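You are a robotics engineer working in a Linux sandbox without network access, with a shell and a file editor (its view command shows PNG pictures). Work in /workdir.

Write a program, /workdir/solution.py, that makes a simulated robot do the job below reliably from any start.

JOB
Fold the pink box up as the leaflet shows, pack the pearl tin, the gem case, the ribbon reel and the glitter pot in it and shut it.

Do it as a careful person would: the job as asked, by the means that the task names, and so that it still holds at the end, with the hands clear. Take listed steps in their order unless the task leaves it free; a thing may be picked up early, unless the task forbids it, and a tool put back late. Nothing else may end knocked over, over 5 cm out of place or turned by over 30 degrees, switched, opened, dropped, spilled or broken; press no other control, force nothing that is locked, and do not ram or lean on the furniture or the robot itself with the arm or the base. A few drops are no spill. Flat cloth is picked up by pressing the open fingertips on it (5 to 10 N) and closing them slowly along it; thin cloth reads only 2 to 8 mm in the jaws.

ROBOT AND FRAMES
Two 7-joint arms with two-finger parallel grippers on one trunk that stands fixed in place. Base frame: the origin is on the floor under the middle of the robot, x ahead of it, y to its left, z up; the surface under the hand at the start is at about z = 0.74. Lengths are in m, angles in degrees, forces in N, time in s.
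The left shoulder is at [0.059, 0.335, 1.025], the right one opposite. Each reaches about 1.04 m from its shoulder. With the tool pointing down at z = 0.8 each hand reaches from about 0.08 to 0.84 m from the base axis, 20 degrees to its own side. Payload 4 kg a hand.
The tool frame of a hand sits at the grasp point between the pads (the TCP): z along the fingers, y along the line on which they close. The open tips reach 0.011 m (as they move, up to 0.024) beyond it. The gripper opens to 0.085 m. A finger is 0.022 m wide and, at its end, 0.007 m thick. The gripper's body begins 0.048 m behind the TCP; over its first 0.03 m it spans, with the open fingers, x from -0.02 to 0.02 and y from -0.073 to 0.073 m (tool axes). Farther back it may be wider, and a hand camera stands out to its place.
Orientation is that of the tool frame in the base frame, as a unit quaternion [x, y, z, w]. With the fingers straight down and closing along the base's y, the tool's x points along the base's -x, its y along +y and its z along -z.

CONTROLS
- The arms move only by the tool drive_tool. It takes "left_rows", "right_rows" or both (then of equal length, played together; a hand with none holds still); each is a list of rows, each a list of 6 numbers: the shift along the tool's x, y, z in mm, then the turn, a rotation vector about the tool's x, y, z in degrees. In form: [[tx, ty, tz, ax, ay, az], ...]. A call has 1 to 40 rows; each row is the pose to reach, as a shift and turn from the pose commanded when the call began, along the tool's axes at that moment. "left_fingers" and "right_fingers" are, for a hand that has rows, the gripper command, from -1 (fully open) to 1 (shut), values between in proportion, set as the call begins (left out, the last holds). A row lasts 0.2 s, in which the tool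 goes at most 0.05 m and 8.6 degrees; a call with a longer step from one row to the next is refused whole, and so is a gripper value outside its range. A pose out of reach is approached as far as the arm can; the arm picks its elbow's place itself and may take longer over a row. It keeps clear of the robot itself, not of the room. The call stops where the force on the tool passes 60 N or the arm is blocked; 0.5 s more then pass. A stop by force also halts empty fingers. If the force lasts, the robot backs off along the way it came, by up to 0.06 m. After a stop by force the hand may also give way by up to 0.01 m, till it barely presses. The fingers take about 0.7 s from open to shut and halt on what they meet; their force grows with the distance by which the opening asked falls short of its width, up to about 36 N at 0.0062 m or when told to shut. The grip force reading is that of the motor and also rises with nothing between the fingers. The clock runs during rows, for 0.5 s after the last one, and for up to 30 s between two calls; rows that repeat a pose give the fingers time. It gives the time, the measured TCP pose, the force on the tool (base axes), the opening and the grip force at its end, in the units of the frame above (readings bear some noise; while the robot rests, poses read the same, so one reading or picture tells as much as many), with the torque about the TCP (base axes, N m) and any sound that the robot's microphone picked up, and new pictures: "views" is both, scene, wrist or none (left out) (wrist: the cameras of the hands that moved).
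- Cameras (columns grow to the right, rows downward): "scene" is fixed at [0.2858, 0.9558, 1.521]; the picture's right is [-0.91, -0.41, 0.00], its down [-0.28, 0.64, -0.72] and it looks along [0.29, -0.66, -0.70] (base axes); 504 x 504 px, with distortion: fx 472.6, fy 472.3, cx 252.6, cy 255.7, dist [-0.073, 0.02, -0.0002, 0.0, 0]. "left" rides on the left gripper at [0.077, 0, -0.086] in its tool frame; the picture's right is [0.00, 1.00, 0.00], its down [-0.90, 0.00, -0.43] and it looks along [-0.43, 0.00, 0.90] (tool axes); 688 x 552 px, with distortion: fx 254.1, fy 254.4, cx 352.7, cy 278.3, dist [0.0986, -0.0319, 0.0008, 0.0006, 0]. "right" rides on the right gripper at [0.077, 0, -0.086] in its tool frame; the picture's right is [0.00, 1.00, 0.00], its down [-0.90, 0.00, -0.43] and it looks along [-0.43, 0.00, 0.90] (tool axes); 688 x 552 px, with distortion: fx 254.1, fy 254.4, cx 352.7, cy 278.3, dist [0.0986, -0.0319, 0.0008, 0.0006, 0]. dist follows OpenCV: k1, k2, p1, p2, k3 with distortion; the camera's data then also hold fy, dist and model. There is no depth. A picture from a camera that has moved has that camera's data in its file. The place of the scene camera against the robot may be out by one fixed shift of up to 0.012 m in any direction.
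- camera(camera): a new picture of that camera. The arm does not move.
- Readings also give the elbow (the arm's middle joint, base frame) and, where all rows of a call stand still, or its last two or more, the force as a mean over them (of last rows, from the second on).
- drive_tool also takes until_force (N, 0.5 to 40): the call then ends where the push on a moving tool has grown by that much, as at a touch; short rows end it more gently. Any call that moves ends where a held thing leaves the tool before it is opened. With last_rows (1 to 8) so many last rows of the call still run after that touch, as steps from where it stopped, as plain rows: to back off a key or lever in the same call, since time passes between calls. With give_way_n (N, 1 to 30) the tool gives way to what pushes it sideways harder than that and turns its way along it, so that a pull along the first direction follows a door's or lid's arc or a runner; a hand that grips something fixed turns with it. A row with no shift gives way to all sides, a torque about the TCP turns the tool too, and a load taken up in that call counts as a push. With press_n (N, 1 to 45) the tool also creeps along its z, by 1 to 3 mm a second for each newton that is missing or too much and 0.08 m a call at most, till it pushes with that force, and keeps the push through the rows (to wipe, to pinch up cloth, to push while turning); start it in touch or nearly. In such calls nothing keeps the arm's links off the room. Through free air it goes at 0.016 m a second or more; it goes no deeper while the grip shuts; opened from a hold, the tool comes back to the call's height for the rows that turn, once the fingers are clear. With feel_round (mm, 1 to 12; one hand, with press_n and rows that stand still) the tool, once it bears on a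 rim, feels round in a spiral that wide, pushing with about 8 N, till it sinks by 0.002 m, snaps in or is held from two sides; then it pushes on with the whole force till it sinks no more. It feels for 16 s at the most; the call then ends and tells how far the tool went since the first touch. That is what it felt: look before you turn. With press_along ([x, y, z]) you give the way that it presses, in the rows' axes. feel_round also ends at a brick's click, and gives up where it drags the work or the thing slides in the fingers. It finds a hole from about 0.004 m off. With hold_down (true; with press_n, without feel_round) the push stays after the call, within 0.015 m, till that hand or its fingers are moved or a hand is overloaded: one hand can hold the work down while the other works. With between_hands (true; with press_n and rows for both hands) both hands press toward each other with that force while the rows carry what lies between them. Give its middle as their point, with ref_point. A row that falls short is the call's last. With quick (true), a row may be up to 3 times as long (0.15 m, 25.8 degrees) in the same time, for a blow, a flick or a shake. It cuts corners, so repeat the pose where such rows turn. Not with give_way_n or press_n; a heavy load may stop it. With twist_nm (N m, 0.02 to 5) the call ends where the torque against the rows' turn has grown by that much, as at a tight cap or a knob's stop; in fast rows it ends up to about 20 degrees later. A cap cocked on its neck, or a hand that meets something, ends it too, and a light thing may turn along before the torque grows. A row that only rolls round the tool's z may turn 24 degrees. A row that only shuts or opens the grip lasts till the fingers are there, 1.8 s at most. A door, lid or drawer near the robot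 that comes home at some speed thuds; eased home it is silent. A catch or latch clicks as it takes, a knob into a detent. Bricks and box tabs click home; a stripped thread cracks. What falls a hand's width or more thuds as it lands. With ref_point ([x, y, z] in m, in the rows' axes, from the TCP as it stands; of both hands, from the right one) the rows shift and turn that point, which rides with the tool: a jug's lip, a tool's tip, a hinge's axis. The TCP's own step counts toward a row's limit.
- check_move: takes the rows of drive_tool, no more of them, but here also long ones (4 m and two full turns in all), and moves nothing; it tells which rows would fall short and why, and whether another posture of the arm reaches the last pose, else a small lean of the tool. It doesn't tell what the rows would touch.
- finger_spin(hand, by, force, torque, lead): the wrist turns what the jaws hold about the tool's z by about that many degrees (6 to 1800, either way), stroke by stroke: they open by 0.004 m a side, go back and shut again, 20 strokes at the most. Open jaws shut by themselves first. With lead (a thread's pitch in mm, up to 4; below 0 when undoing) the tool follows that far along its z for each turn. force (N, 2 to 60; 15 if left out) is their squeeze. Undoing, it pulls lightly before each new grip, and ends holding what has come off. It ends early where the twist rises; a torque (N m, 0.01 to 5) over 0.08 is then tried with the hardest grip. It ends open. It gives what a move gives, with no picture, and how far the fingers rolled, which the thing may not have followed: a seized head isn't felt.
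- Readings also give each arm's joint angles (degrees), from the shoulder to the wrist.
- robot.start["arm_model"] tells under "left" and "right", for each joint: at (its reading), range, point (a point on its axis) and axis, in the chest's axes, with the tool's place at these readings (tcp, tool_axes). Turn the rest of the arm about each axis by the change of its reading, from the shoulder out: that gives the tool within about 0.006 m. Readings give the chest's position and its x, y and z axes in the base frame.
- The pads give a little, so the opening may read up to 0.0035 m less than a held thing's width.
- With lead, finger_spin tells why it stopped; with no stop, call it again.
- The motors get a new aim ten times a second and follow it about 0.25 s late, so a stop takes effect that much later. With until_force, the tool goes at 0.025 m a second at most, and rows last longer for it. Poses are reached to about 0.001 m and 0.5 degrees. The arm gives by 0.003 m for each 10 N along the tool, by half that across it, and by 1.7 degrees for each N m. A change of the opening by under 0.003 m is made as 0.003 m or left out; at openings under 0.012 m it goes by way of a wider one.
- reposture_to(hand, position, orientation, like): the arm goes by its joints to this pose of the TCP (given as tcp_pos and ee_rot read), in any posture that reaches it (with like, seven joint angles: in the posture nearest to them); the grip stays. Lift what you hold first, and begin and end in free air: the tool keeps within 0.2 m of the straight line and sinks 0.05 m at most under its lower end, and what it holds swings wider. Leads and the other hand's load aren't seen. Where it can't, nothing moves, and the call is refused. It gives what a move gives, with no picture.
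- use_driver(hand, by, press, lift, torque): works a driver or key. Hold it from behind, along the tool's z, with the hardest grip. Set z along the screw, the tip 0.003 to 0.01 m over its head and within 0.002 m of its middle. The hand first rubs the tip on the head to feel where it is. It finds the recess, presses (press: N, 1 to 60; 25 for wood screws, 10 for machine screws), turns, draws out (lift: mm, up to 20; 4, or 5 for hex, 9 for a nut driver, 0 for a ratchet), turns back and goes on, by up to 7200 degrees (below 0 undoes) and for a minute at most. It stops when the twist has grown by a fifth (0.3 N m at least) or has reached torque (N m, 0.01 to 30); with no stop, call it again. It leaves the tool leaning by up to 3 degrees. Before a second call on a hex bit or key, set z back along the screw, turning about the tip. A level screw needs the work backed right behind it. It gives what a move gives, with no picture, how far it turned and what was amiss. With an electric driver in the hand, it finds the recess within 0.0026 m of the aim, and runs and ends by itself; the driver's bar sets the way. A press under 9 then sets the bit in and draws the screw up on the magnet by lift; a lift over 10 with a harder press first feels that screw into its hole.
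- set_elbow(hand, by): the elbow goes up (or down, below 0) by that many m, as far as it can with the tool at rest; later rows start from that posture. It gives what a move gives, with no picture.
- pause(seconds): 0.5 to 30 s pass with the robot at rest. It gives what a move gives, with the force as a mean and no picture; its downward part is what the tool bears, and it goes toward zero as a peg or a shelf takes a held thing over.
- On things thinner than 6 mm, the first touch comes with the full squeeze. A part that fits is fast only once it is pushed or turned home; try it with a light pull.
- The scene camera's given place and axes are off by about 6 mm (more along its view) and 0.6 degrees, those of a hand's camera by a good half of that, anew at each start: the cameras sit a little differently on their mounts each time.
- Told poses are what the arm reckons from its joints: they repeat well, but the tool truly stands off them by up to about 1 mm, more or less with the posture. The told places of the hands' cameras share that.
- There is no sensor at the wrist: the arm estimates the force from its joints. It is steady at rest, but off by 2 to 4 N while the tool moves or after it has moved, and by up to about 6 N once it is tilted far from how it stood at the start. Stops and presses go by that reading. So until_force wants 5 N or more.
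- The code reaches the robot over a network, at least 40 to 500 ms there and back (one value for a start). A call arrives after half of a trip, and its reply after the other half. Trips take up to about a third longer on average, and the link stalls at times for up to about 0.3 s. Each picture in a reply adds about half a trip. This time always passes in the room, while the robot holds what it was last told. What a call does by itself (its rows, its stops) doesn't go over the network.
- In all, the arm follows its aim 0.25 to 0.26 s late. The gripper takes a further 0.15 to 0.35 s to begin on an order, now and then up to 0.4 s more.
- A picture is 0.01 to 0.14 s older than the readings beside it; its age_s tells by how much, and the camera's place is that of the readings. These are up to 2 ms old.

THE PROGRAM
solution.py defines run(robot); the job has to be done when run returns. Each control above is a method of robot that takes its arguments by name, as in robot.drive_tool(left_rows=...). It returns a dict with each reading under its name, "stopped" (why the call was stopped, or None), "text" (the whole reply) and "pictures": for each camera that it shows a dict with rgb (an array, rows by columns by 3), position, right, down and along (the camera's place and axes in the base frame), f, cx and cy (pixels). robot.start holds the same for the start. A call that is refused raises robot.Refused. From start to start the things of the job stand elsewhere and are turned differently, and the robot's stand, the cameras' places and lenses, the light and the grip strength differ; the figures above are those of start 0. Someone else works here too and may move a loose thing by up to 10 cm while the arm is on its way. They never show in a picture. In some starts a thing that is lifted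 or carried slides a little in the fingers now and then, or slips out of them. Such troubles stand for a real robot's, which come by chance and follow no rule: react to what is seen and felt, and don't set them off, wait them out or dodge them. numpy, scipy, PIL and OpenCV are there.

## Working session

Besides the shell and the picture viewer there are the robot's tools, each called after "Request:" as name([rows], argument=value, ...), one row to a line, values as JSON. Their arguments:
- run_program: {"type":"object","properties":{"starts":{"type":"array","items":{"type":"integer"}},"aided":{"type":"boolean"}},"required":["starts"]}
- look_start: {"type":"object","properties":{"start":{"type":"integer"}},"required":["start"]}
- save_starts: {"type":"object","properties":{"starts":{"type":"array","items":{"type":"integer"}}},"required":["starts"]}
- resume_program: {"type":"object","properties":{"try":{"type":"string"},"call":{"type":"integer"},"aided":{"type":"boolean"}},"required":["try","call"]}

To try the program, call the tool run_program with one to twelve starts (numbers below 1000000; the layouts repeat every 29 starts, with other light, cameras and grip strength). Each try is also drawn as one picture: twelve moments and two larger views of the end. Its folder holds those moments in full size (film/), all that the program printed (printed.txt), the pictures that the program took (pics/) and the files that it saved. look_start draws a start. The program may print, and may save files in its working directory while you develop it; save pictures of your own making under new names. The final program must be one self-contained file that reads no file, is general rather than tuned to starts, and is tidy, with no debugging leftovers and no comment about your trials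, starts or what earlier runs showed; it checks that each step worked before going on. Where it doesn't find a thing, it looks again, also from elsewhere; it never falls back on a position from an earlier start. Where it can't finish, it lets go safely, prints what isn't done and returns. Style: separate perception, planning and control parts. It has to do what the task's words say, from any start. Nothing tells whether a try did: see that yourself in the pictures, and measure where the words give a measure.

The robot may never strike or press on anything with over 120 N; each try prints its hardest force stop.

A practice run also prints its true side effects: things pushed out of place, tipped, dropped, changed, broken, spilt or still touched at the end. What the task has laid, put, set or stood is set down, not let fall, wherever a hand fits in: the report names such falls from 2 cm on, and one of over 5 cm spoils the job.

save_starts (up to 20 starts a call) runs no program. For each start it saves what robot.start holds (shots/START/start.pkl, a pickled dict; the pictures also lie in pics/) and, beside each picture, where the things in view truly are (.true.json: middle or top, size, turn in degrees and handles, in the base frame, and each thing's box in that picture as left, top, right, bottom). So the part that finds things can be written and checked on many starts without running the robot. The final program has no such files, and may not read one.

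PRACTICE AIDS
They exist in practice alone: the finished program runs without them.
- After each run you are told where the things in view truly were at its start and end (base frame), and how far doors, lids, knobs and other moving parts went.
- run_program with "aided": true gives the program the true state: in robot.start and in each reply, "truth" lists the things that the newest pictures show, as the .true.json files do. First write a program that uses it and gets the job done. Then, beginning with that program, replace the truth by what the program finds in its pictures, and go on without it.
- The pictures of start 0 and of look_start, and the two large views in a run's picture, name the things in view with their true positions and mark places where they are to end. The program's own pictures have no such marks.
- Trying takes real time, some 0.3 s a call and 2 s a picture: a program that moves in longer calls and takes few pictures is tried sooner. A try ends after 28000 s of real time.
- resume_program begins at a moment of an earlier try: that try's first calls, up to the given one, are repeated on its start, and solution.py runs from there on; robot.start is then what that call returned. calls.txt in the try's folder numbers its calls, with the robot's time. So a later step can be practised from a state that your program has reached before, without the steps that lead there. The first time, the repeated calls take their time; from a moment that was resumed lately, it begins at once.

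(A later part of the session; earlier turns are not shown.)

```bash
cd /workdir; cat arm.py; cat tmp/dev.py; cat solution.py; cat model.py | head -120
```

```text
import numpy as np
from lib import *
from model import tool,reach
SH={'left':np.array([.059,.335,1.025]),'right':np.array([.059,-.335,1.025])}
def chain(h,p,R,sw=0):
    S=SH[h]; Wr=p-R[:,2]*.3095; d=Wr-S; L=np.linalg.norm(d); u=d/L
    a,b=.4208,.3143
    if L>a+b: return None
    x=(a*a-b*b+L*L)/(2*L); up=unit(np.array([0,0,1.])-u*u[2]); up=rot(u,sw*(-1 if h=='left' else 1))@up
    E=S+u*x+up*np.sqrt(a*a-x*x)
    q4=np.degrees(np.arccos(unit(E-S)@unit(Wr-E))); q6=np.degrees(np.arccos(unit(Wr-E)@R[:,2]))
    return np.array([S,E,Wr,p-R[:,2]*.14]),q4,q6
def segs(c): return np.vstack([np.linspace(c[i],c[i+1],25) for i in range(3)])
def armgap(pl,pr,sw=0):
    a=chain('left',*pl,sw); b=chain('right',*pr,sw)
    if a is None or b is None: return None
    D=np.linalg.norm(segs(a[0])[:,None]-segs(b[0]),axis=2)
    return dict(fore=round(D[:60,:60].min()*1000),all=round(D.min()*1000),ql=(round(a[1]),round(a[2])),qr=(round(b[1]),round(b[2])))
def TT(B,xyz,R,w=0):
    R=B.R@R; return B.P(*xyz)-R[:,2]*reach(w)/1000,R
if __name__=='__main__':
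    B=Box((.46,.18),-5); H=TT(B,(35,0,5),tool(0,20,0),60)
    for x,y,z,l in((-45,0,60,0),(10,0,60,10),(-5,0,20,0),(-10,-40,60,0)):
        print(armgap(H,TT(B,(x,y,z),tool(180,l,180))))
    for hp,hl,ha in(((45,15),25,45),((45,15),25,60),((45,25),20,60),((45,0),25,90)):
        H=TT(B,(*hp,5),tool(0,hl,ha),0)
        print(hp,hl,ha,armgap(H,TT(B,(-20,-10,50),tool(180,0,180))),armgap(H,TT(B,(-20,-10,50),tool(180,10,270))))
import sys,json,pickle,glob,numpy as np,cv2
sys.path.insert(0,'/workdir')
from cam import load
CEN={'':(0,0),' left side':(0,110.75),' right side':(0,-110.75),' back wall':(95.5,0),' lid':(186.1,0),' lid flap':(272.35,0),' front wall':(-95.55,0),' wall top':(-122.9,0)}
def truth(s):
    T={}
    for c in ('scene','left','right'):
        for t in json.load(open(f'/workdir/shots/{s%29}/pics/000_{c}.true.json'))['things']: T[t['name']]=t
    return T
def truepose(T):
    P=[v for k,v in CEN.items() if 'pink box'+k in T]; Q=[T['pink box'+k]['centre'][:2] for k in CEN if 'pink box'+k in T]
    p=np.array(P)@[1,1j]; q=np.array(Q)@[1,1j]*1000
    a=np.angle(np.sum((q-q.mean())*np.conj(p-p.mean()))); c=q.mean()-p.mean()*np.exp(1j*a)
    return np.array([c.real,c.imag,np.degrees(a)])
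def shot(s): return pickle.load(open(f'/workdir/shots/{s}/start.pkl','rb'))
def grid(ims,n,path='/workdir/tmp/v.png',size=None):
    ims=[cv2.resize(i if i.ndim==3 else np.dstack([i]*3),size,interpolation=cv2.INTER_AREA) if size else i for i in ims]
    while len(ims)%n: ims.append(ims[0]*0)
    cv2.imwrite(path,np.vstack([np.hstack(ims[i:i+n]) for i in range(0,len(ims),n)])[...,::-1])
import sys; sys.path.insert(0,'/workdir')
from ops4 import *
def pose(w):
    T={t['name']:t for t in w.b.last['truth']}
    P=[];Q=[]
    for k,v in SHORT.items():
        if 'pink box '+k in T and v in('LS','RS','BW','LID','FL','FW'):
            P.append({'LS':(0,110.7),'RS':(0,-110.7),'BW':(95.5,0),'LID':(186,0),'FL':(272.3,0),'FW':(-95.5,0)}[v]); Q.append(T['pink box '+k]['centre'][:2])
    if 'pink box' in T: P.append((0,0)); Q.append(T['pink box']['centre'][:2])
    p=np.array(P)@[1,1j]/1000; q=np.array(Q)@[1,1j]
    a=np.angle(np.sum((q-q.mean())*np.conj(p-p.mean()))); c=q.mean()-p.mean()*np.exp(1j*a)
    return Box((c.real,c.imag),np.degrees(a))
def run(robot):
    w=W(robot); b=w.b; w.B=B=pose(w); c=B.P(59,0,0); c[0]=min(c[0],.55)
    at=lambda x,y,z,R:(np.array([x,y,z]),R)
    PK={'left':(.33,.5,1.06),'right':(.35,-.35,1.06)}
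    b.go(left=at(*c[:2],1.1,tool(180)),right=at(*PK['right'],tool(180)),lf=1,rf=1); w.w={'left':0,'right':0}
    for h,azs in(('left',(180,270,360,450)),('right',(180,90,0,-90))):
        for a,z in zip(azs,(1.1,1.0,1.1,1.0)):
            b.go(**{h:at(*c[:2],z,tool(a))},views='wrist')
        b.go(**{h:at(*PK[h],tool(a))})
    b.go(left=at(c[0]-.05,c[1]+.1,.96,tool(90,25,90)),right=at(c[0]-.05,c[1]-.1,.96,tool(-90,25,-90)),views='both')
    print('sw',swivel(w,'left'),swivel(w,'right'))
    def rep(tag,want):
        b.cam('scene'); N=pose(w); print(tag,'want',want,'got',np.round(w.B.loc(N.o)[:2]),round((N.deg-w.B.deg+180)%360-180,1)); w.B=N
    b.go(right=at(*PK['right'],tool(-90)))
    for d,th,z,step in(((0,0),-25,1,.015),((0,0),25,-1,.04),((-30,0),0,1,.015),((30,0),0,-1,.04)):
        R=w.B.R.T@tool(90); w.go('left',[((40,0,60),R),((40,0,z),R)],w=84); F=w.F('left')
        Q=rot([0,0,1],th); w.go('left',[((40+d[0],d[1],z),Q@R)],step=step,turn=step*200); w.go('left',[((40+d[0],d[1],100),Q@R)])
        want=np.array([40,0,0])-Q@[40,0,0]+[*d,0]; rep(f'one {F[2]:.0f}N',(np.round(want[:2]),th))
    w.go('left',[((40,0,150),R)],w=0)
    for th,z,step in((-25,1.5,.015),(25,0,.04)):
        s=1 if sd(w.B.deg)>0 else -1
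        pts=dict(left=np.array([40+s*100,0,0]),right=np.array([40-s*100,0,0])) if abs(sd(w.B.deg))>.7 else dict(left=np.array([40,60*np.sign(cd(w.B.deg)),0]),right=np.array([40,-60*np.sign(cd(w.B.deg)),0]))
        RR=dict(left=w.B.R.T@tool(90,12,90),right=w.B.R.T@tool(-90,12,-90))
        f=lambda h,t,z:w.T(h,rot([0,0,1],t)@(pts[h]-[40,0,0])+[40,0,z],RR[h])
        b.go(**{h:[f(h,0,80),f(h,0,z+2)] for h in pts}); F=w.F('left')[2],w.F('right')[2]
        b.go(**{h:[f(h,t,z+2) for t in np.linspace(0,th,5)[1:]] for h in pts},step=step); b.go(**{h:f(h,th,100) for h in pts})
        rep(f'two {F}',(np.round(np.array([40,0,0])-rot([0,0,1],th)@[40,0,0])[:2],th))
    print('time',b.last['time'])
"""offline geometry: box panels and gripper, mm, box frame"""
import numpy as np, cv2
from scipy.spatial import cKDTree, ConvexHull
from lib import rot,frame,unit,sd,cd
def mir(p): return p+[(x,-y) for x,y in p[::-1]]
SIDE=[(-68.2,86.5),(68.2,86.5),(68.2,135),(-68.2,135)]
FE=[(-68.2,89.3),(-68.2,133.3),(-106.5,133.3),(-126.5,123.5),(-126.5,89.3)]
BE=[(68.2,89.3),(122.3,89.3),(122.3,123.5),(104,133.3),(68.2,133.3)]
WING=[(126,82),(245.5,82),(231,122),(170,122),(150,112),(139,104),(132,97),(127.5,89)]
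def fl(p): return [(x,-y) for x,y in p[::-1]]
# name: parent, hinge point, axis, outline
PAN={'base':(None,None,None,mir([(-71.5,86.5),(71.5,86.5)])),
 'LS':('base',(0,86.5),(1,0,0),SIDE),'RS':('base',(0,-86.5),(-1,0,0),fl(SIDE)),
 'LFE':('LS',(-68.2,0),(0,1,0),FE),'RFE':('RS',(-68.2,0),(0,1,0),fl(FE)),
 'LBE':('LS',(68.2,0),(0,-1,0),BE),'RBE':('RS',(68.2,0),(0,-1,0),fl(BE)),
 'FW':('base',(-71.5,0),(0,1,0),mir([(-119.6,87.3),(-71.5,87.3)])),
 'WT':('FW',(-119.6,0),(0,1,0),mir([(-126.2,84),(-119.6,84)])),
 'IW':('WT',(-126.2,0),(0,1,0),mir([(-171.5,29.5),(-174.3,31.5),(-174.3,63.5),(-171.5,65.5),(-171.5,81),(-126.2,84)])),
 'BW':('base',(71.5,0),(0,-1,0),mir([(71.5,87.3),(119.5,87.3)])),
 'LID':('BW',(119.5,0),(0,-1,0),mir([(119.5,83),(252.7,83)])),
 'LW':('LID',(0,82),(1,0,0),WING),'RW':('LID',(0,-82),(-1,0,0),fl(WING)),
 'FL':('LID',(252.7,0),(0,-1,0),mir([(252.7,77),(292,65)]))}
def frames(A):
    F={'base':(np.eye(3),np.array([0,0,1.5]))}
    for n,(par,h,ax,_) in PAN.items():
        if par is None: continue
        Rp,tp=F[par]; R=rot(ax,A.get(n,0)); h=np.array([*h,0.])
        F[n]=(Rp@R,Rp@(h-R@h)+tp)
    return F
def polydist(P,poly):
    a=np.array(poly,float); b=np.roll(a,-1,0); d=b-a
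    t=np.clip(((P[:,None]-a)*d).sum(2)/(d*d).sum(1),0,1)
    D=np.linalg.norm(P[:,None]-a-t[...,None]*d,axis=2).min(1)
    c=((a[:,1]>P[:,None,1])!=(b[:,1]>P[:,None,1]))&(P[:,None,0]<a[:,0]+(P[:,None,1]-a[:,1])*d[:,0]/np.where(d[:,1]==0,1,d[:,1]))
    return np.where(c.sum(1)%2==1,-D,D)
def pandist(pts,A,names=None):
    F=frames(A); out={}
    for n in names or PAN:
        R,t=F[n]; q=(pts-t)@R
        a=polydist(q[:,:2],PAN[n][3]); z=np.abs(q[:,2])-1.5
        out[n]=float((np.hypot(np.maximum(a,0),np.maximum(z,0))+np.minimum(np.maximum(a,z),0)).min())
    return out
def reach(w): return -32.9+np.sqrt(57.15**2-(w/2-5.7)**2)
def hullpts(V,s):
    V=np.array(V,float); out=[]
    for tri in ConvexHull(V).simplices:
        a,b,c=V[tri]; n=int(max(np.linalg.norm(a-b),np.linalg.norm(a-c),np.linalg.norm(b-c))/s)+1
        for i in range(n+1):
            for j in range(n+1-i): out.append(a+(b-a)*i/n+(c-a)*j/n)
    out=np.array(out); _,i=np.unique(np.round(out/s*1.5),axis=0,return_index=True)
    return np.vstack([out[i],V])
def bx(x,y,z): return [(a,b,c) for a in x for b in y for c in z]
_c={}
def grip(w):
    w=round(w)
    if w in _c: return _c[w]
    r=reach(w); h=w/2-(1 if w==0 else 0); P=[]
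    P.append(hullpts(bx((-11,11),(h,h+6.3),(r-37.5,r)),2))
    P.append(hullpts([(s*x,h+y,r-d) for s in(-1,1) for x,y,d in((7,6.3,6.5),(7,10.5,6.5),(7,13,12),(7,13,42),(7,6.3,42))],2))
    P.append(hullpts([(s*x,h+y,r-d) for s in(-1,1) for x,y,d in((13.5,14,41),(13.5,33,48),(13.5,33,56),(13.5,22,58),(13.5,1,50),(13.5,1,41))],2))
    t=w/85; a=np.array([h+27,r-53]); b=np.array([58+9*t,-68-24*t])
    P.append(hullpts([(x,p[0]+6*cd(k),p[1]+6*sd(k)) for x in(-17,17) for p in(a,b) for k in range(0,360,45)],4))
    P.append(hullpts([(x,p[0]+6*cd(k),p[1]+6*sd(k)) for x in(-19.5,19.5) for p in((h+7,r-46),(12.7,-80)) for k in range(0,360,45)],4))
    P=np.vstack(P); P=np.vstack([P,P*[1,-1,1]])
    O=[hullpts(bx((-20,20),(-20,20),(-48,-60))+bx((-20,20),(-43,43),(-75,-100)),6),
       hullpts([(38*cd(k),38*sd(k),z) for k in range(0,360,30) for z in(-90,-165)],8),
       hullpts([(46*cd(k),46*sd(k),z) for k in range(0,360,30) for z in(-165,-340)],12),
       hullpts(bx((-53,-28),(-19,19),(-105,-146)),6),
       hullpts(bx((60,100),(-20,20),(-78,-118)),6),
       hullpts(bx((40,82),(-45,45),(-160,-205)),8)]
    _c[w]=np.vstack([P]+O); return _c[w]
def hand(tip,R,w=0): return (grip(w)-[0,0,reach(w)])@R.T+np.asarray(tip,float)
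def gap(a,b): return cKDTree(a).query(b)[0].min()
def near(pts,A,lim=8):
    low=pts[pts[:,2]<260]
    d={k:round(v,1) for k,v in pandist(low,A).items() if v<lim}
    if pts[:,2].min()<lim: d['table']=round(pts[:,2].min(),1)
    return d
def draw(A,hands,size=420,sc=.85,c=(30,0,110)):
    F=frames(A); ims=[]
    for ex,ey in(((1,0,0),(0,0,-1)),((0,-1,0),(0,0,-1)),((1,0,0),(0,-1,0))):
        im=np.full((size,size,3),255,np.uint8); M=np.array([ex,ey],float)*sc
        f=lambda p:np.round((p-c)@M.T+size/2).astype(np.int32)
        for H,col in zip(hands,((0,0,255),(0,150,0))):
            u=f(H); u=u[((u>=0)&(u<size)).all(1)]; im[u[:,1],u[:,0]]=col
        for n in PAN:
            R,t=F[n]; cv2.polylines(im,[f(np.c_[PAN[n][3],np.zeros(len(PAN[n][3]))]@R.T+t)],True,(255,0,80),1)
        ims.append(im)
    return np.hstack(ims)
def tool(cam_az,lean=0,lean_az=0):
    """camera toward azimuth cam_az; body leaning by lean degrees toward lean_az"""
    return rot([-sd(lean_az),cd(lean_az),0],lean)@frame([0,0,-1],[cd(cam_az),sd(cam_az),0])
def touch(A,name,uv,R,w=0,side=-1):
    """tip place so that the hand just touches the panel's outer face, tip centre over flat point uv"""
    Rp,tp=frames(A)[name]; n=Rp[:,2]*side
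    tip=Rp@np.array([*uv,0])+tp
    q=(hand(tip,R,w)-tp)@Rp; ins=polydist(q[:,:2],PAN[name][3])<=0
    if not ins.any(): return tip
    return tip+n*(1.5-(q[ins,2]*side).min())

def slide(A,name,p,u,R,w=0,far=60):
    """least shift of the tip from p along u that keeps the hand on the outer side of the panel"""
    Rp,tp=frames(A)[name]; H=hand(p,R,w); H=H[np.linalg.norm(H-p,axis=1)<130]
    q=(H-tp)@Rp; v=np.asarray(u)@Rp
    d=(-1.5-q[:,2])/v[2]; hit=q[:,:2]+d[:,None]*v[:2]
    ok=(polydist(hit,PAN[name][3])<=0)&(d<far)
    return p+np.asarray(u)*d[ok].max()
```

```bash
cd /workdir; cat ops4.py | head -230; ls runs | tail -20
```

```text
from ops3 import *
def onlid(bw,ld,r,R,y=20,dn=0):
    A=dict(BW=bw,LID=ld); Rp,tp=frames(A)['LID']
    C=np.array([R@[a,b,0] for a in(-11,11) for b in(-5.3,5.3)]); c=C[np.argmin(C[:,0]*cd(ld)+C[:,2]*sd(ld))]*[1,0,1]
    return Rp@np.array([119.5+r,y,-1.5+dn])+tp-c,R
def shutA(w):
    P='left'; H='right'; RH=tool(215,28,255)
    w.go(H,[((-62,-110,120),RH)],w=0); w.hold(H,(-62,-90),RH,z=51,n=20)
    R=tool(0); L=181.2
    arc=lambda a,d,m:((82.5+L*cd(a)-d,20,L*sd(a)-m),R)
    w.go(P,[((170,150,210),R),((255,40,200),R),((250,20,90),R)],w=0); lid2(w,'behind')
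    w.go(P,[arc(a,2,24) for a in range(35,86,10)]+[onlid(90,0,107,R)],step=.02); lid2(w,'up')
    for seq in(((10,102,1),(20,95,3)),((28,85,5),(35,75,8)),((43,64,11),(50,55,13)),((55,49,15),(60,44,16))):
        w.go(P,[onlid(90,ld,r,tool(0,ln,30),dn=1) for ld,r,ln in seq],step=.012); lid2(w,seq[-1])
    w.release(H,150); lid2(w,'rel')
def flappt(ld,fl,R,r=27,y=-15,dn=0):
    Rp,tp=frames(dict(BW=90,LID=ld,FL=fl))['FL']
    return Rp@np.array([252.7+r,y,-1.5+dn])+tp-R@[-11,0,0],R
def shutB(w):
    P='left'; H='right'; RL=tool(0,18,30); R=tool(180,6,225)
    w.go(P,[onlid(90,66,38,RL,dn=1)],step=.01); lid2(w,66)
    p,_=flappt(66,45,R)
    w.go(H,[((-100,-40,150),R),(p+[0,0,15],R),(p,R)]); lid2(w,'at')
    for ld,fl,dn,r in((66,65,1,27),(66,80,2,27),(66,95,3,27),(66,110,4,27),(70,108,4,26),(74,104,4,26),(77,101,4,24)):
        w.b.go(right=w.T(H,*flappt(ld,fl,R,r,dn=dn)),left=w.T(P,*onlid(90,ld,38,RL,dn=2)),step=.006); lid2(w,(ld,fl))
    w.b.cam('scene')
    p,_=flappt(77,101,R,24)
    w.go(H,[(p+[-10,0,2],R),(p+[-25,0,40],R)],step=.008); lid2(w,'off')
    for ld in(83,89):
        w.go(P,[onlid(90,ld,38,RL,dn=3)],step=.004); lid2(w,ld)
    w.go(H,[((-55,-15,90),R),((-52,-15,62),R)]); w.go(H,[((-52,-15,48),R)],step=.004); lid2(w,'press')
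    w.go(P,[((55,20,80),RL),((90,60,160),RL)],step=.02); lid2(w,'left off')
    w.go(H,[((-52,-15,70),R),((-80,-40,160),R)],step=.015); lid2(w,'free'); w.wait(30); w.b.cam('scene'); lid2(w,'free');w.wait(30); w.b.cam('scene'); lid2(w,'free')
    print([(t['name'],t['now']) for t in w.b.last['truth'] if 'now' in t])
from arm import SH
def swivel(w,h):
    p,R=w.b.pose(h); u=unit(p-R[:,2]*.3095-SH[h]); up=unit(np.array([0,0,1.])-u*u[2]); out=np.cross(up,u)*(1 if h=='left' else -1)
    e=np.array(w.b.last[h+'_elbow'])-SH[h]
    return round(float(np.degrees(np.arctan2(e@out,e@up))),1)
def elbow(w,h,by=.3):
    a=swivel(w,h); t=w.b.last['time']; r=w.r.set_elbow(hand=h,by=by); w.b.note(r); print('elbow',h,a,'->',swivel(w,h),round(r['time']-t,1),r['text'][:100].split('\n')[0],np.round((w.b.pose(h)[0]-w.b.cmd[h][0])*1000,1))
def rearv(ld,d,lean,wd,y=20,dn=0,az=90):
    Rp,tp=frames(dict(BW=90,LID=ld))['LID']; F=Rp@np.array([119.5+d,y,-1.5+dn])+tp
    return F+np.array([cd(lean),0,-sd(lean)])*wd/2,tool(az,lean,0)
def shutA(w):
    P='left'; H='right'; RH=tool(215,28,255)
    w.go(H,[((-62,-110,120),RH)],w=0); w.hold(H,(-62,-90),RH,z=51,n=20)
    R=tool(0); L=181.2
    arc=lambda a,d,m:((82.5+L*cd(a)-d,20,L*sd(a)-m),R)
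    w.go(P,[((170,150,210),R),((255,40,200),R),((250,20,90),R)],w=0)
    w.go(P,[arc(a,2,24) for a in range(35,86,10)]+[onlid(90,0,107,R)],step=.02); lid2(w,'up')
    w.go(P,[onlid(90,ld,r,tool(0,ln,0),dn=1) for ld,r,ln in((10,102,1),(20,95,4),(28,85,9),(35,75,14),(43,60,20),(50,48,26),(55,40,30),(58,36,32))],step=.012); lid2(w,58)
    w.go(P,[rearv(58,36,32,0,dn=1,az=a) for a in(0,45,90)]); lid2(w,'turned')
    w.go(P,[rearv(58,32,34,0,dn=1)]*3,w=12)
    w.go(P,[rearv(58,32,34,20,dn=1),rearv(58,32,34,42,dn=1)]+[rearv(58,32,34,42,dn=1)]*2,w=42); lid2(w,'open')
    w.go(P,[rearv(58,32,42,44,dn=1)]*2); lid2(w,'vee')
    w.b.sync(H); p,Rr=w.b.cmd[H]
    w.b.go(right=(p+w.B.V(0,-.02,.04),Rr),step=.02); w.b.sync(H); w.go(H,[((-100,-130,100),RH)]); lid2(w,'rel')
def face(x,z,lean,y=-15):
    R=tool(180,lean,180); return np.array([x,y,z])+R@[11,0,0],R
def shutB(w):
    P='left'; H='right'
    V=lambda ld:rearv(ld,31.5,39,42,dn=1)
    w.go(P,[V(66)],step=.01); lid2(w,66)
    w.go(H,[face(-110,80,0,-100),face(-110,72,0),face(-95,72,0)]); lid2(w,'at')
    for ld,x,z,ln in((66,-86,72,0),(66,-81,66,0),(66,-75,61,0),(66,-68,58,3),(67,-56,56,10),(71,-56,56,10),(75,-58,56,10),(79,-60,56,10)):
        w.b.go(right=w.T(H,*face(x,z,ln)),left=w.T(P,*V(ld)),step=.004); lid2(w,(ld,x))
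    w.b.cam('scene')
    w.go(H,[face(-72,58,10),face(-85,90,5)],step=.008); lid2(w,'off')
    for ld in(84,90):
        w.go(P,[V(ld)],step=.004); lid2(w,ld)
    w.go(H,[face(-38,90,0),face(-38,62,0)]); w.go(H,[face(-38,48,0)],step=.004); lid2(w,'press')
    c,R=V(90)
    w.go(P,[(c-R[:,2]*40,R),(c-R[:,2]*40+[0,40,80],R)],step=.02); lid2(w,'left off')
    w.go(H,[face(-38,70,0),face(-60,160,0,-50)],step=.015); lid2(w,'free'); w.wait(30); w.b.cam('scene'); lid2(w,'free');w.wait(30); w.b.cam('scene'); lid2(w,'free')
from scipy.optimize import least_squares
def fk(m,q):
    R=np.eye(3); t=np.zeros(3); E=None
    for i,(a,p,d) in enumerate(zip(m['axis'],m['point'],np.asarray(q)-m['at'])):
        if i==3: E=R@p+t
        Q=rot(a,d); t=R@(p-Q@p)+t; R=R@Q
    return R@m['tcp']+t,R@np.array(m['tool_axes']).T,E
import pickle
AM=pickle.load(open('/workdir/shots/9/start.pkl','rb'))['arm_model']
from arm import chain
def ik(h,p,R,sw):
    m=AM[h]; E=chain(h,p,R,sw)[0][1]; C=np.array([0,0,1.0247]); d=E-SH[h]
    def res(q):
        a,b,e=fk(m,q); return np.r_[(a+C-p)*10,Rot.from_matrix(b@R.T).as_rotvec()*3,(e+C-E)*2]
    best=min((least_squares(res,[np.degrees(np.arctan2(d[1],d[0])),50,0,80,0,60,q7]) for q7 in(-120,0,120)),key=lambda s:s.cost)
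    return (best.x+180)%360-180
def pose_to(w,h,xyz,R,sw):
    p,R=w.T(h,xyz,R); q=ik(h,p,R,sw); t=w.b.last['time']
    r=w.r.reposture_to(hand=h,position=list(p),orientation=list(Rot.from_matrix(R).as_quat()),like=list(q)); w.b.note(r); w.b.cmd[h]=(p,R)
    print('repost',h,np.round(q),np.round(r[h+'_joint angles']),swivel(w,h),round(r['time']-t,1),np.round((w.b.pose(h)[0]-p)*1000,1))
def edgept(ld,fl,lean,r=28,y=-15,dn=0):
    R=tool(180,lean,180); Rp,tp=frames(dict(BW=90,LID=ld,FL=fl))['FL']
    return Rp@np.array([252.7+r,y,-1.5+dn])+tp+R@[11,0,0],R
def shutB(w):
    P='left'; H='right'
    V=lambda ld,dn=2:rearv(ld,31.5,39,42,dn=dn)
    w.go(P,[V(64)],step=.01); lid2(w,64)
    p,R=edgept(64,50,0)
    w.go(H,[(p+[-20,-80,30],R),(p+[0,0,25],R)]); w.go(H,[(p,R)],step=.006); lid2(w,'at')
    for ld,fl,ln,dn in((64,62,0,1),(64,75,0,1),(64,88,3,2),(64,100,6,3),(65,112,8,3),(69,110,8,3),(73,107,8,3),(76.5,103,8,3)):
        w.b.go(right=w.T(H,*edgept(ld,fl,ln,dn=dn)),left=w.T(P,*V(ld,2+dn)),step=.004); lid2(w,(ld,fl))
    print(w.tip(H),swivel(w,'left'),swivel(w,'right'))
    w.b.cam('scene')
    p,R=edgept(76.5,103,8)
    w.go(H,[(p+[-10,0,1],R),(p+[-25,0,10],R),(p+[-25,0,50],R)],step=.008); lid2(w,'off')
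    w.go(H,[face(-35,100,0)]); w.b.go(right=w.T(H,*face(-38,48,0)),left=w.T(P,*V(90,1)),step=.005); lid2(w,'press')
    c,R=V(90)
    w.go(P,[(c-R[:,2]*40,R),(c-R[:,2]*40+[0,40,80],R)],step=.02); lid2(w,'left off')
    w.go(H,[face(-38,70,0),face(-100,140,0,-120)],step=.015); lid2(w,'free'); w.wait(30); w.b.cam('scene'); lid2(w,'free');w.wait(30); w.b.cam('scene'); lid2(w,'free')
041_start9
042_start9
043_start9
044_start9
045_start9
046_start9
047_start9
048_start9
049_start9
050_start9
051_start9
052_start9
053_start9
054_start9
055_start9
056_start9
057_start16
057_start2
057_start25
057_start7
```

```bash
cd /workdir; cat lib.py; sed -n 1,110p ops.py; cat cam.py | head -40
```

```text
import numpy as np
from scipy.spatial.transform import Rotation as Rot, Slerp
np.set_printoptions(precision=4,suppress=True,linewidth=160)
def unit(v):
    v=np.asarray(v,float); return v/np.linalg.norm(v)
def frame(z,x):
    z=unit(z); x=np.asarray(x,float); x=unit(x-z*(x@z))
    return np.column_stack([x,np.cross(z,x),z])
def rot(axis,deg): return Rot.from_rotvec(unit(axis)*np.radians(deg)).as_matrix()
class Bot:
    def __init__(s,robot):
        s.r=robot; s.last=robot.start; s.cmd={}
        s.truth={}; s.verbose=False
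        for h in('left','right'): s.sync(h)
        s.note(robot.start)
    def note(s,r):
        m=dict(s.last); m.update(r); s.last=m
        t=r.get('truth')
        if t:
            s.rawtruth=t
    def pose(s,h):
        return np.array(s.last[h+'_tcp_pos'],float),Rot.from_quat(s.last[h+'_ee_rot']).as_matrix()
    def sync(s,h): s.cmd[h]=s.pose(h)
    def interp(s,a,b,n):
        rv=Rot.from_matrix(b[1]@a[1].T).as_rotvec()
        return [(a[0]+(b[0]-a[0])*t,Rot.from_rotvec(rv*t).as_matrix()@a[1]) for t in np.arange(1,n+1)/n]
    def nsteps(s,a,b,step,turn):
        ang=np.degrees(Rot.from_matrix(b[1]@a[1].T).magnitude())
        return max(1,int(np.ceil(max(np.linalg.norm(b[0]-a[0])/step,ang/turn)-1e-9)))
    def rows(s,h,poses):
        p0,R0=s.cmd[h]
        return [[float(v) for v in np.r_[R0.T@(p-p0)*1000,Rot.from_matrix(R0.T@R).as_rotvec(degrees=True)]] for p,R in poses]
    def go(s,left=None,right=None,step=.04,turn=8,lf=None,rf=None,views=None,show=False,**kw):
        paths={h:(v if isinstance(v,list) else [v]) for h,v in(('left',left),('right',right)) if v is not None}
        n=max(len(v) for v in paths.values())
        for v in paths.values(): v+= [v[-1]]*(n-len(v))
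        out={h:[] for h in paths}; cur={h:s.cmd[h] for h in paths}
        for i in range(n):
            k=max(s.nsteps(cur[h],paths[h][i],step,turn) for h in paths)
            for h in paths:
                out[h]+=s.interp(cur[h],paths[h][i],k); cur[h]=paths[h][i]
        N=len(next(iter(out.values()))); i=0
        while i<N:
            j=min(N,i+40)
            for h in out:
                for q in range(i,j):
                    if np.degrees(Rot.from_matrix(s.cmd[h][1].T@out[h][q][1]).magnitude())>170: j=q;break
            a=dict(kw)
            for h in out: a[h+'_rows']=s.rows(h,out[h][i:j])
            if i==0:
                if lf is not None: a['left_fingers']=lf
                if rf is not None: a['right_fingers']=rf
            if views and j==N: a['views']=views
            r=s.r.drive_tool(**a); s.note(r)
            for h in out: s.cmd[h]=out[h][j-1]
            if show: print(r['text'])
            if 'short' in r['text']:
                print('SHORT',[l for l in r['text'].split(chr(10)) if 'short' in l])
                for h in out: s.sync(h)
            if r['stopped'] or 'press_n' in kw:
                if r['stopped']: print('STOPPED',r['stopped'])
                for h in out: s.sync(h)
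                if r['stopped'] and 'held thing' in r['stopped']:
                    import re
                    j=i+max(0,int(re.search(r'row (\d+)',r['stopped']).group(1))-2); lf=rf=None
                elif r['stopped']: break
            i=j
        for h in out:
            p,R=s.pose(h); e=p-s.cmd[h][0]
            ae=np.degrees(Rot.from_matrix(R.T@s.cmd[h][1]).magnitude())
            if s.verbose or np.linalg.norm(e)>.02 or ae>3: print(f"t={s.last['time']:.1f} {h} p={p} err={np.round(e*1000,1)} aerr={ae:.1f} F={s.last[h+'_ft_force']} w={s.last[h+'_grip_width']} q={np.round(s.last[h+'_joint angles']).astype(int)}")
        return r
    def cam(s,c):
        r=s.r.camera(camera=c); s.note(r); return r['pictures'][c]
CAM_P=np.array([.077,0,-.086]); 
def cam_pose(pos,along,down):
    """tool pose such that the hand camera stands at pos and looks along"""
    C=frame(along,down)  # x=down, y=?, z=along
    T=frame([-.43,0,.903],[-.903,0,-.43])
    R=C@T.T
    return np.asarray(pos)-R@CAM_P,R
DOWN=frame([0,0,-1],[-1,0,0])
SHORT={'front wall':'FW','left side':'LS','right side':'RS','back wall':'BW','wall top':'WT','inner wall':'IW','left front ear':'LFE','right front ear':'RFE','left back ear':'LBE','right back ear':'RBE','lid':'LID','left lid wing':'LW','right lid wing':'RW','lid flap':'FL'}
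def state(b,tag=''):
    T={t['name']:t for t in b.last.get('truth',[])}
    s=' '.join(f"{v}={T['pink box '+k]['now']:.0f}" for k,v in SHORT.items() if 'pink box '+k in T and abs(T['pink box '+k]['now'])>.5)
    x=T.get('pink box')
    print('##',tag,s,(x['centre'][:2],x['yaw']+90,x['tilt']) if x else None,'F',*[np.round(b.last[h+'_ft_force']).astype(int) for h in ('left','right')])
    return T
class Box:
    def __init__(s,c,deg):
        s.o=np.array([c[0],c[1],.74]); s.R=rot([0,0,1],deg); s.deg=deg
    def P(s,x,y,z): return s.o+s.R@np.array([x,y,z])/1000
    def V(s,*v): return s.R@np.array(v,float)
    def tip(s,xyz,z,x,L=.024):
        R=s.R@frame(z,x); return s.P(*xyz)-R[:,2]*L,R
    def loc(s,p): return s.R.T@(np.asarray(p)-s.o)*1000
def truebox(b):
    x=[t for t in b.last['truth'] if t['name']=='pink box'][0]
    return Box(x['centre'],x['yaw']+90)
def sd(a): return np.sin(np.radians(a))
def cd(a): return np.cos(np.radians(a))
from lib import *
from model import tool,reach,touch,near,hand,gap
OTHER={'left':'right','right':'left'}
def fing(w): return 1-2*w/85
class W:
    def __init__(s,robot,B=None):
        s.b=Bot(robot); s.r=robot; s.B=B or truebox(s.b); s.w={h:round(s.b.last[h+'_grip_width']*1000) for h in OTHER}
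    def retrue(s):
        T={t['name']:t for t in s.b.last['truth']}
        x=T['pink box']; deg=x['yaw']+90
        ax=[np.array(T[n]['axis'])*k for n,k in(('pink box left side',1),('pink box right side',-1)) if n in T]
        if ax: deg=(deg+np.degrees(np.arctan2(ax[0][1],ax[0][0])))/2
        s.B=Box(x['centre'],deg)
    def T(s,h,xyz,R,w=None):
        R=s.B.R@R; return s.B.P(*xyz)-R[:,2]*reach(s.w[h] if w is None else w)/1000,R
    def tip(s,h):
        p,R=s.b.pose(h); return s.B.loc(p+R[:,2]*reach(s.w[h])/1000)
    def go(s,h,pts,w=None,**kw):
        if w is not None: s.w[h]=w; kw[h[0]+'f']=fing(w)
        return s.b.go(**{h:[s.T(h,p,R) for p,R in pts]},**kw)
    def up(s,h,z=130,**kw):
        p,R=s.b.cmd[h]; q=p.copy(); q[2]=max(p[2],.74+z/1000+.024); s.b.go(**{h:(q,R)},**kw)
    def hold(s,h,xy,R,w=0,n=35,z=4.5):
        s.go(h,[((*xy,90),R),((*xy,z+3),R)],w=w)
        s.b.go(**{h:[s.b.cmd[h]]*4},press_n=n,press_along=list(s.b.cmd[h][1].T@[0,0,-1]),hold_down=True)
    def release(s,h,z=110):
        s.b.sync(h); p,R=s.b.cmd[h]
        s.b.go(**{h:(p+[0,0,.04],R)},step=.02); s.b.sync(h); s.up(h,z)
    def wait(s,t):
        while t>0: s.b.note(s.r.pause(seconds=min(t,30))); t-=30
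    def st(s,tag=''): return state(s.b,tag)
    def F(s,h): return s.B.R.T@np.array(s.b.last[h+'_ft_force'])
def spin(w):
    w.b.go(left=[(np.array([.45,.3,1.0]),tool(a)) for a in(180,270,360)],right=[(np.array([.45,-.15,1.0]),tool(a)) for a in(180,90,0)],lf=1,rf=1)
    w.w={'left':0,'right':0}
def side(w,s,top=135,dwell=30):
    P='left' if s>0 else 'right'; H=OTHER[P]; N='LS' if s>0 else 'RS'
    R0=tool(0)
    w.go(P,[((0,s*160,110),R0)])
    w.hold(H,(0,-s*35),tool(0,17,-s*90))
    w.go(P,[((0,s*148,15),R0),((0,s*146,-.6),R0)],step=.03)
    def arc(a,d=10): return (0,s*(86.5+(48.5-d)*cd(a)+5),-.6+(48.5-d*.6)*sd(a)),R0
    w.go(P,[arc(0)],step=.004); w.st('edge')
    w.go(P,[arc(a) for a in range(4,53,4)]); w.st('lift')
    w.go(P,[((0,s*150,38),R0),((0,s*150,10),tool(0,10,s*90))],step=.02); w.st('free')
    R=tool(0,20,s*90)
    path=[((0,s*130,10),R)]+[(touch({N:a},N,(0,s*122),R),R) for a in list(range(60,top,10))+[top]]
    w.go(P,path,step=.02); w.st('over')
    w.wait(dwell); w.st('dwelt')
    w.go(P,path[::-1][1:-1]+[((0,s*140,30),R),((0,s*150,110),R0)],step=.02); w.st('free')
    w.release(H)

from model import frames,slide
def angles(w):
    return {v:t['now'] for t in w.b.last['truth'] for k,v in SHORT.items() if t['name']=='pink box '+k}
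def earpath(s,e,sa,R,top,r=40,z=7):
    """e=-1 front, +1 back"""
    S='LS' if s>0 else 'RS'; N=S[0]+('F' if e<0 else 'B')+'E'; out=[]
    for a in list(range(0,top,15))+[top]:
        A={S:sa,N:a}; Rp,tp=frames(A)[N]
        p=Rp@np.array([e*(68.2+r),s*92,0])+tp; p[2]=z
        n=-Rp[:,2]; nh=unit(n*[1,1,0])
        out.append(slide(A,N,p,nh,R))
    return out
def ear(w,s,e,top=165,dwell=10,sa=None):
    P='left' if s>0 else 'right'; H=OTHER[P]
    sa=sa or angles(w)['LS' if s>0 else 'RS']
    R=tool(0,0,-s*90)
    path=earpath(s,e,sa,R,top)
    print(np.round(path[0]),np.round(path[-1]))
    st=path[0]+[0,s*8,0]
    w.go(P,[((st[0],st[1],110),R)])
    w.hold(H,(-e*35,-s*35),tool(0,17,-s*90),n=25)
    w.go(P,[(st,R)]+[(p,R) for p in path],step=.02); w.st('over')
    w.wait(dwell)
    w.go(P,[(p,R) for p in path[::-1][1:5]]+[(path[-6]+[0,0,100],R)],step=.02); w.st('free')
    w.release(H)
def shove(w,h,c,deg,at=(0,0),n=10):
    R=tool(0)
    w.hold(h,at,R,w=70,n=n,z=3)
    B2=Box(c,deg); p0,R0=w.b.cmd[h]
    D=B2.R@w.B.R.T
    w.b.go(**{h:(B2.o+D@(p0-w.B.o),D@R0)},step=.015,turn=5,press_n=n,press_along=[0,0,1])
    w.st('shoved'); w.release(h); w.retrue(); w.go(h,[(w.tip(h),R)],w=0)
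def chainpt(A,r,R,w=0):
    return touch(A,'IW',(-126.2-r,0),R,w)
def corner(A,r):
    Rp,tp=frames(A)['IW']; return Rp@np.array([-126.2-r,0,-1.5])+tp
def front(w):
    P='right'; R0=tool(180)
    w.go(P,[((-192,0,15),R0),((-190,0,-.6),R0)],step=.03)
    def arc(a): 
        r=np.interp(a,[0,10,20,50,70],[92,93,94.5,94.5,93])
        return (-71.5-r*cd(a)-11,0,-.6+(r)*sd(a)),R0
    w.go(P,[((-172,0,-.6),R0)],step=.005); dx=w.tip(P)[0]+182.5; print('edge',dx,w.F(P)); w.B.o=w.B.P(dx,0,0)
    w.go(P,[arc(0)]+[arc(a) for a in list(range(2,21,3))+list(range(25,61,5))],step=.01); w.st('lift')
    w.go(P,[((-160,0,72),R0),((-195,0,45),R0),((-190,0,20),R0)],step=.02); w.st('free')
    S=[(18,8,6),(26,16,11),(28,32,12),(30,48,12)]
    pts=[]
    for a in S:
        c=corner(dict(zip(('FW','WT','IW'),a)),45.3); pts.append(c+[-11+3,0,-14])
    print(np.round(pts))
    w.go(P,[(p,R0) for p in pts],step=.008); w.st('curl')
    for a in [(45,70,12),(70,78,12),(88,80,10)]:
        c=corner(dict(zip(('FW','WT','IW'),a)),32)+[-11+2,0,-1]
        w.go(P,[(c,R0)],step=.008); w.st(str(np.round(c)))
    for pts in ([(-32,52)],[(-21,48)],[(-21,38)],[(-29,24)],[(-41,16)],[(-52,14)],[(-58,14)]):
        w.go(P,[((x,0,z),R0) for x,z in pts],step=.008); w.st(str(pts[-1])); print(w.b.last['text'][-300:] if 'click' in w.b.last['text'] else '',end='')
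        if np.linalg.norm(w.F(P))>22: break
    w.go(P,[((-30,0,30),R0),((-30,0,100),R0)],step=.02); w.st('free')
import numpy as np, cv2, json, pickle
from PIL import Image
def load(path):
    p=json.load(open(path.replace('.png','.json')))
    p={k:(np.array(v) if isinstance(v,list) else v) for k,v in p.items()}
    p['rgb']=np.array(Image.open(path).convert('RGB'))
    return p
def K(p): return np.array([[p['f'],0,p['cx']],[0,p.get('fy',p['f']),p['cy']],[0,0,1.]])
def Rm(p): return np.array([p['right'],p['down'],p['along']],float)
def proj(p,X):
    X=np.asarray(X,float); sh=X.shape[:-1]
    c=(X.reshape(-1,3)-p['position'])@Rm(p).T
    x=c[:,0]/c[:,2]; y=c[:,1]/c[:,2]
    k1,k2,p1,p2,k3=p['dist']; r=x*x+y*y; g=1+k1*r+k2*r*r+k3*r**3
    xd=x*g+2*p1*x*y+p2*(r+2*x*x); yd=y*g+p1*(r+2*y*y)+2*p2*x*y
    u=np.stack([p['f']*xd+p['cx'],p['fy']*yd+p['cy']],-1)
    u[(c[:,2]<=0)|(r>3.2)]=-1000
    return u.reshape(sh+(2,))
def ray(p,uv):
    uv=np.asarray(uv,float).reshape(-1,1,2)
    n=cv2.undistortPoints(uv,K(p),np.asarray(p['dist'],float)).reshape(-1,2)
    return np.c_[n,np.ones(len(n))]@Rm(p)
def onz(p,uv,z):
    d=ray(p,uv); t=(z-p['position'][2])/d[:,2]
    return p['position']+d*t[:,None]
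def plane(p,o,ex,ey,xr,yr,res):
    xs=np.arange(xr[0],xr[1],res); ys=np.arange(yr[0],yr[1],res)
    X=np.asarray(o)+xs[None,:,None]*np.asarray(ex)+ys[:,None,None]*np.asarray(ey)
    u=proj(p,X).astype(np.float32)
    return cv2.remap(p['rgb'],u[...,0],u[...,1],cv2.INTER_CUBIC)
```

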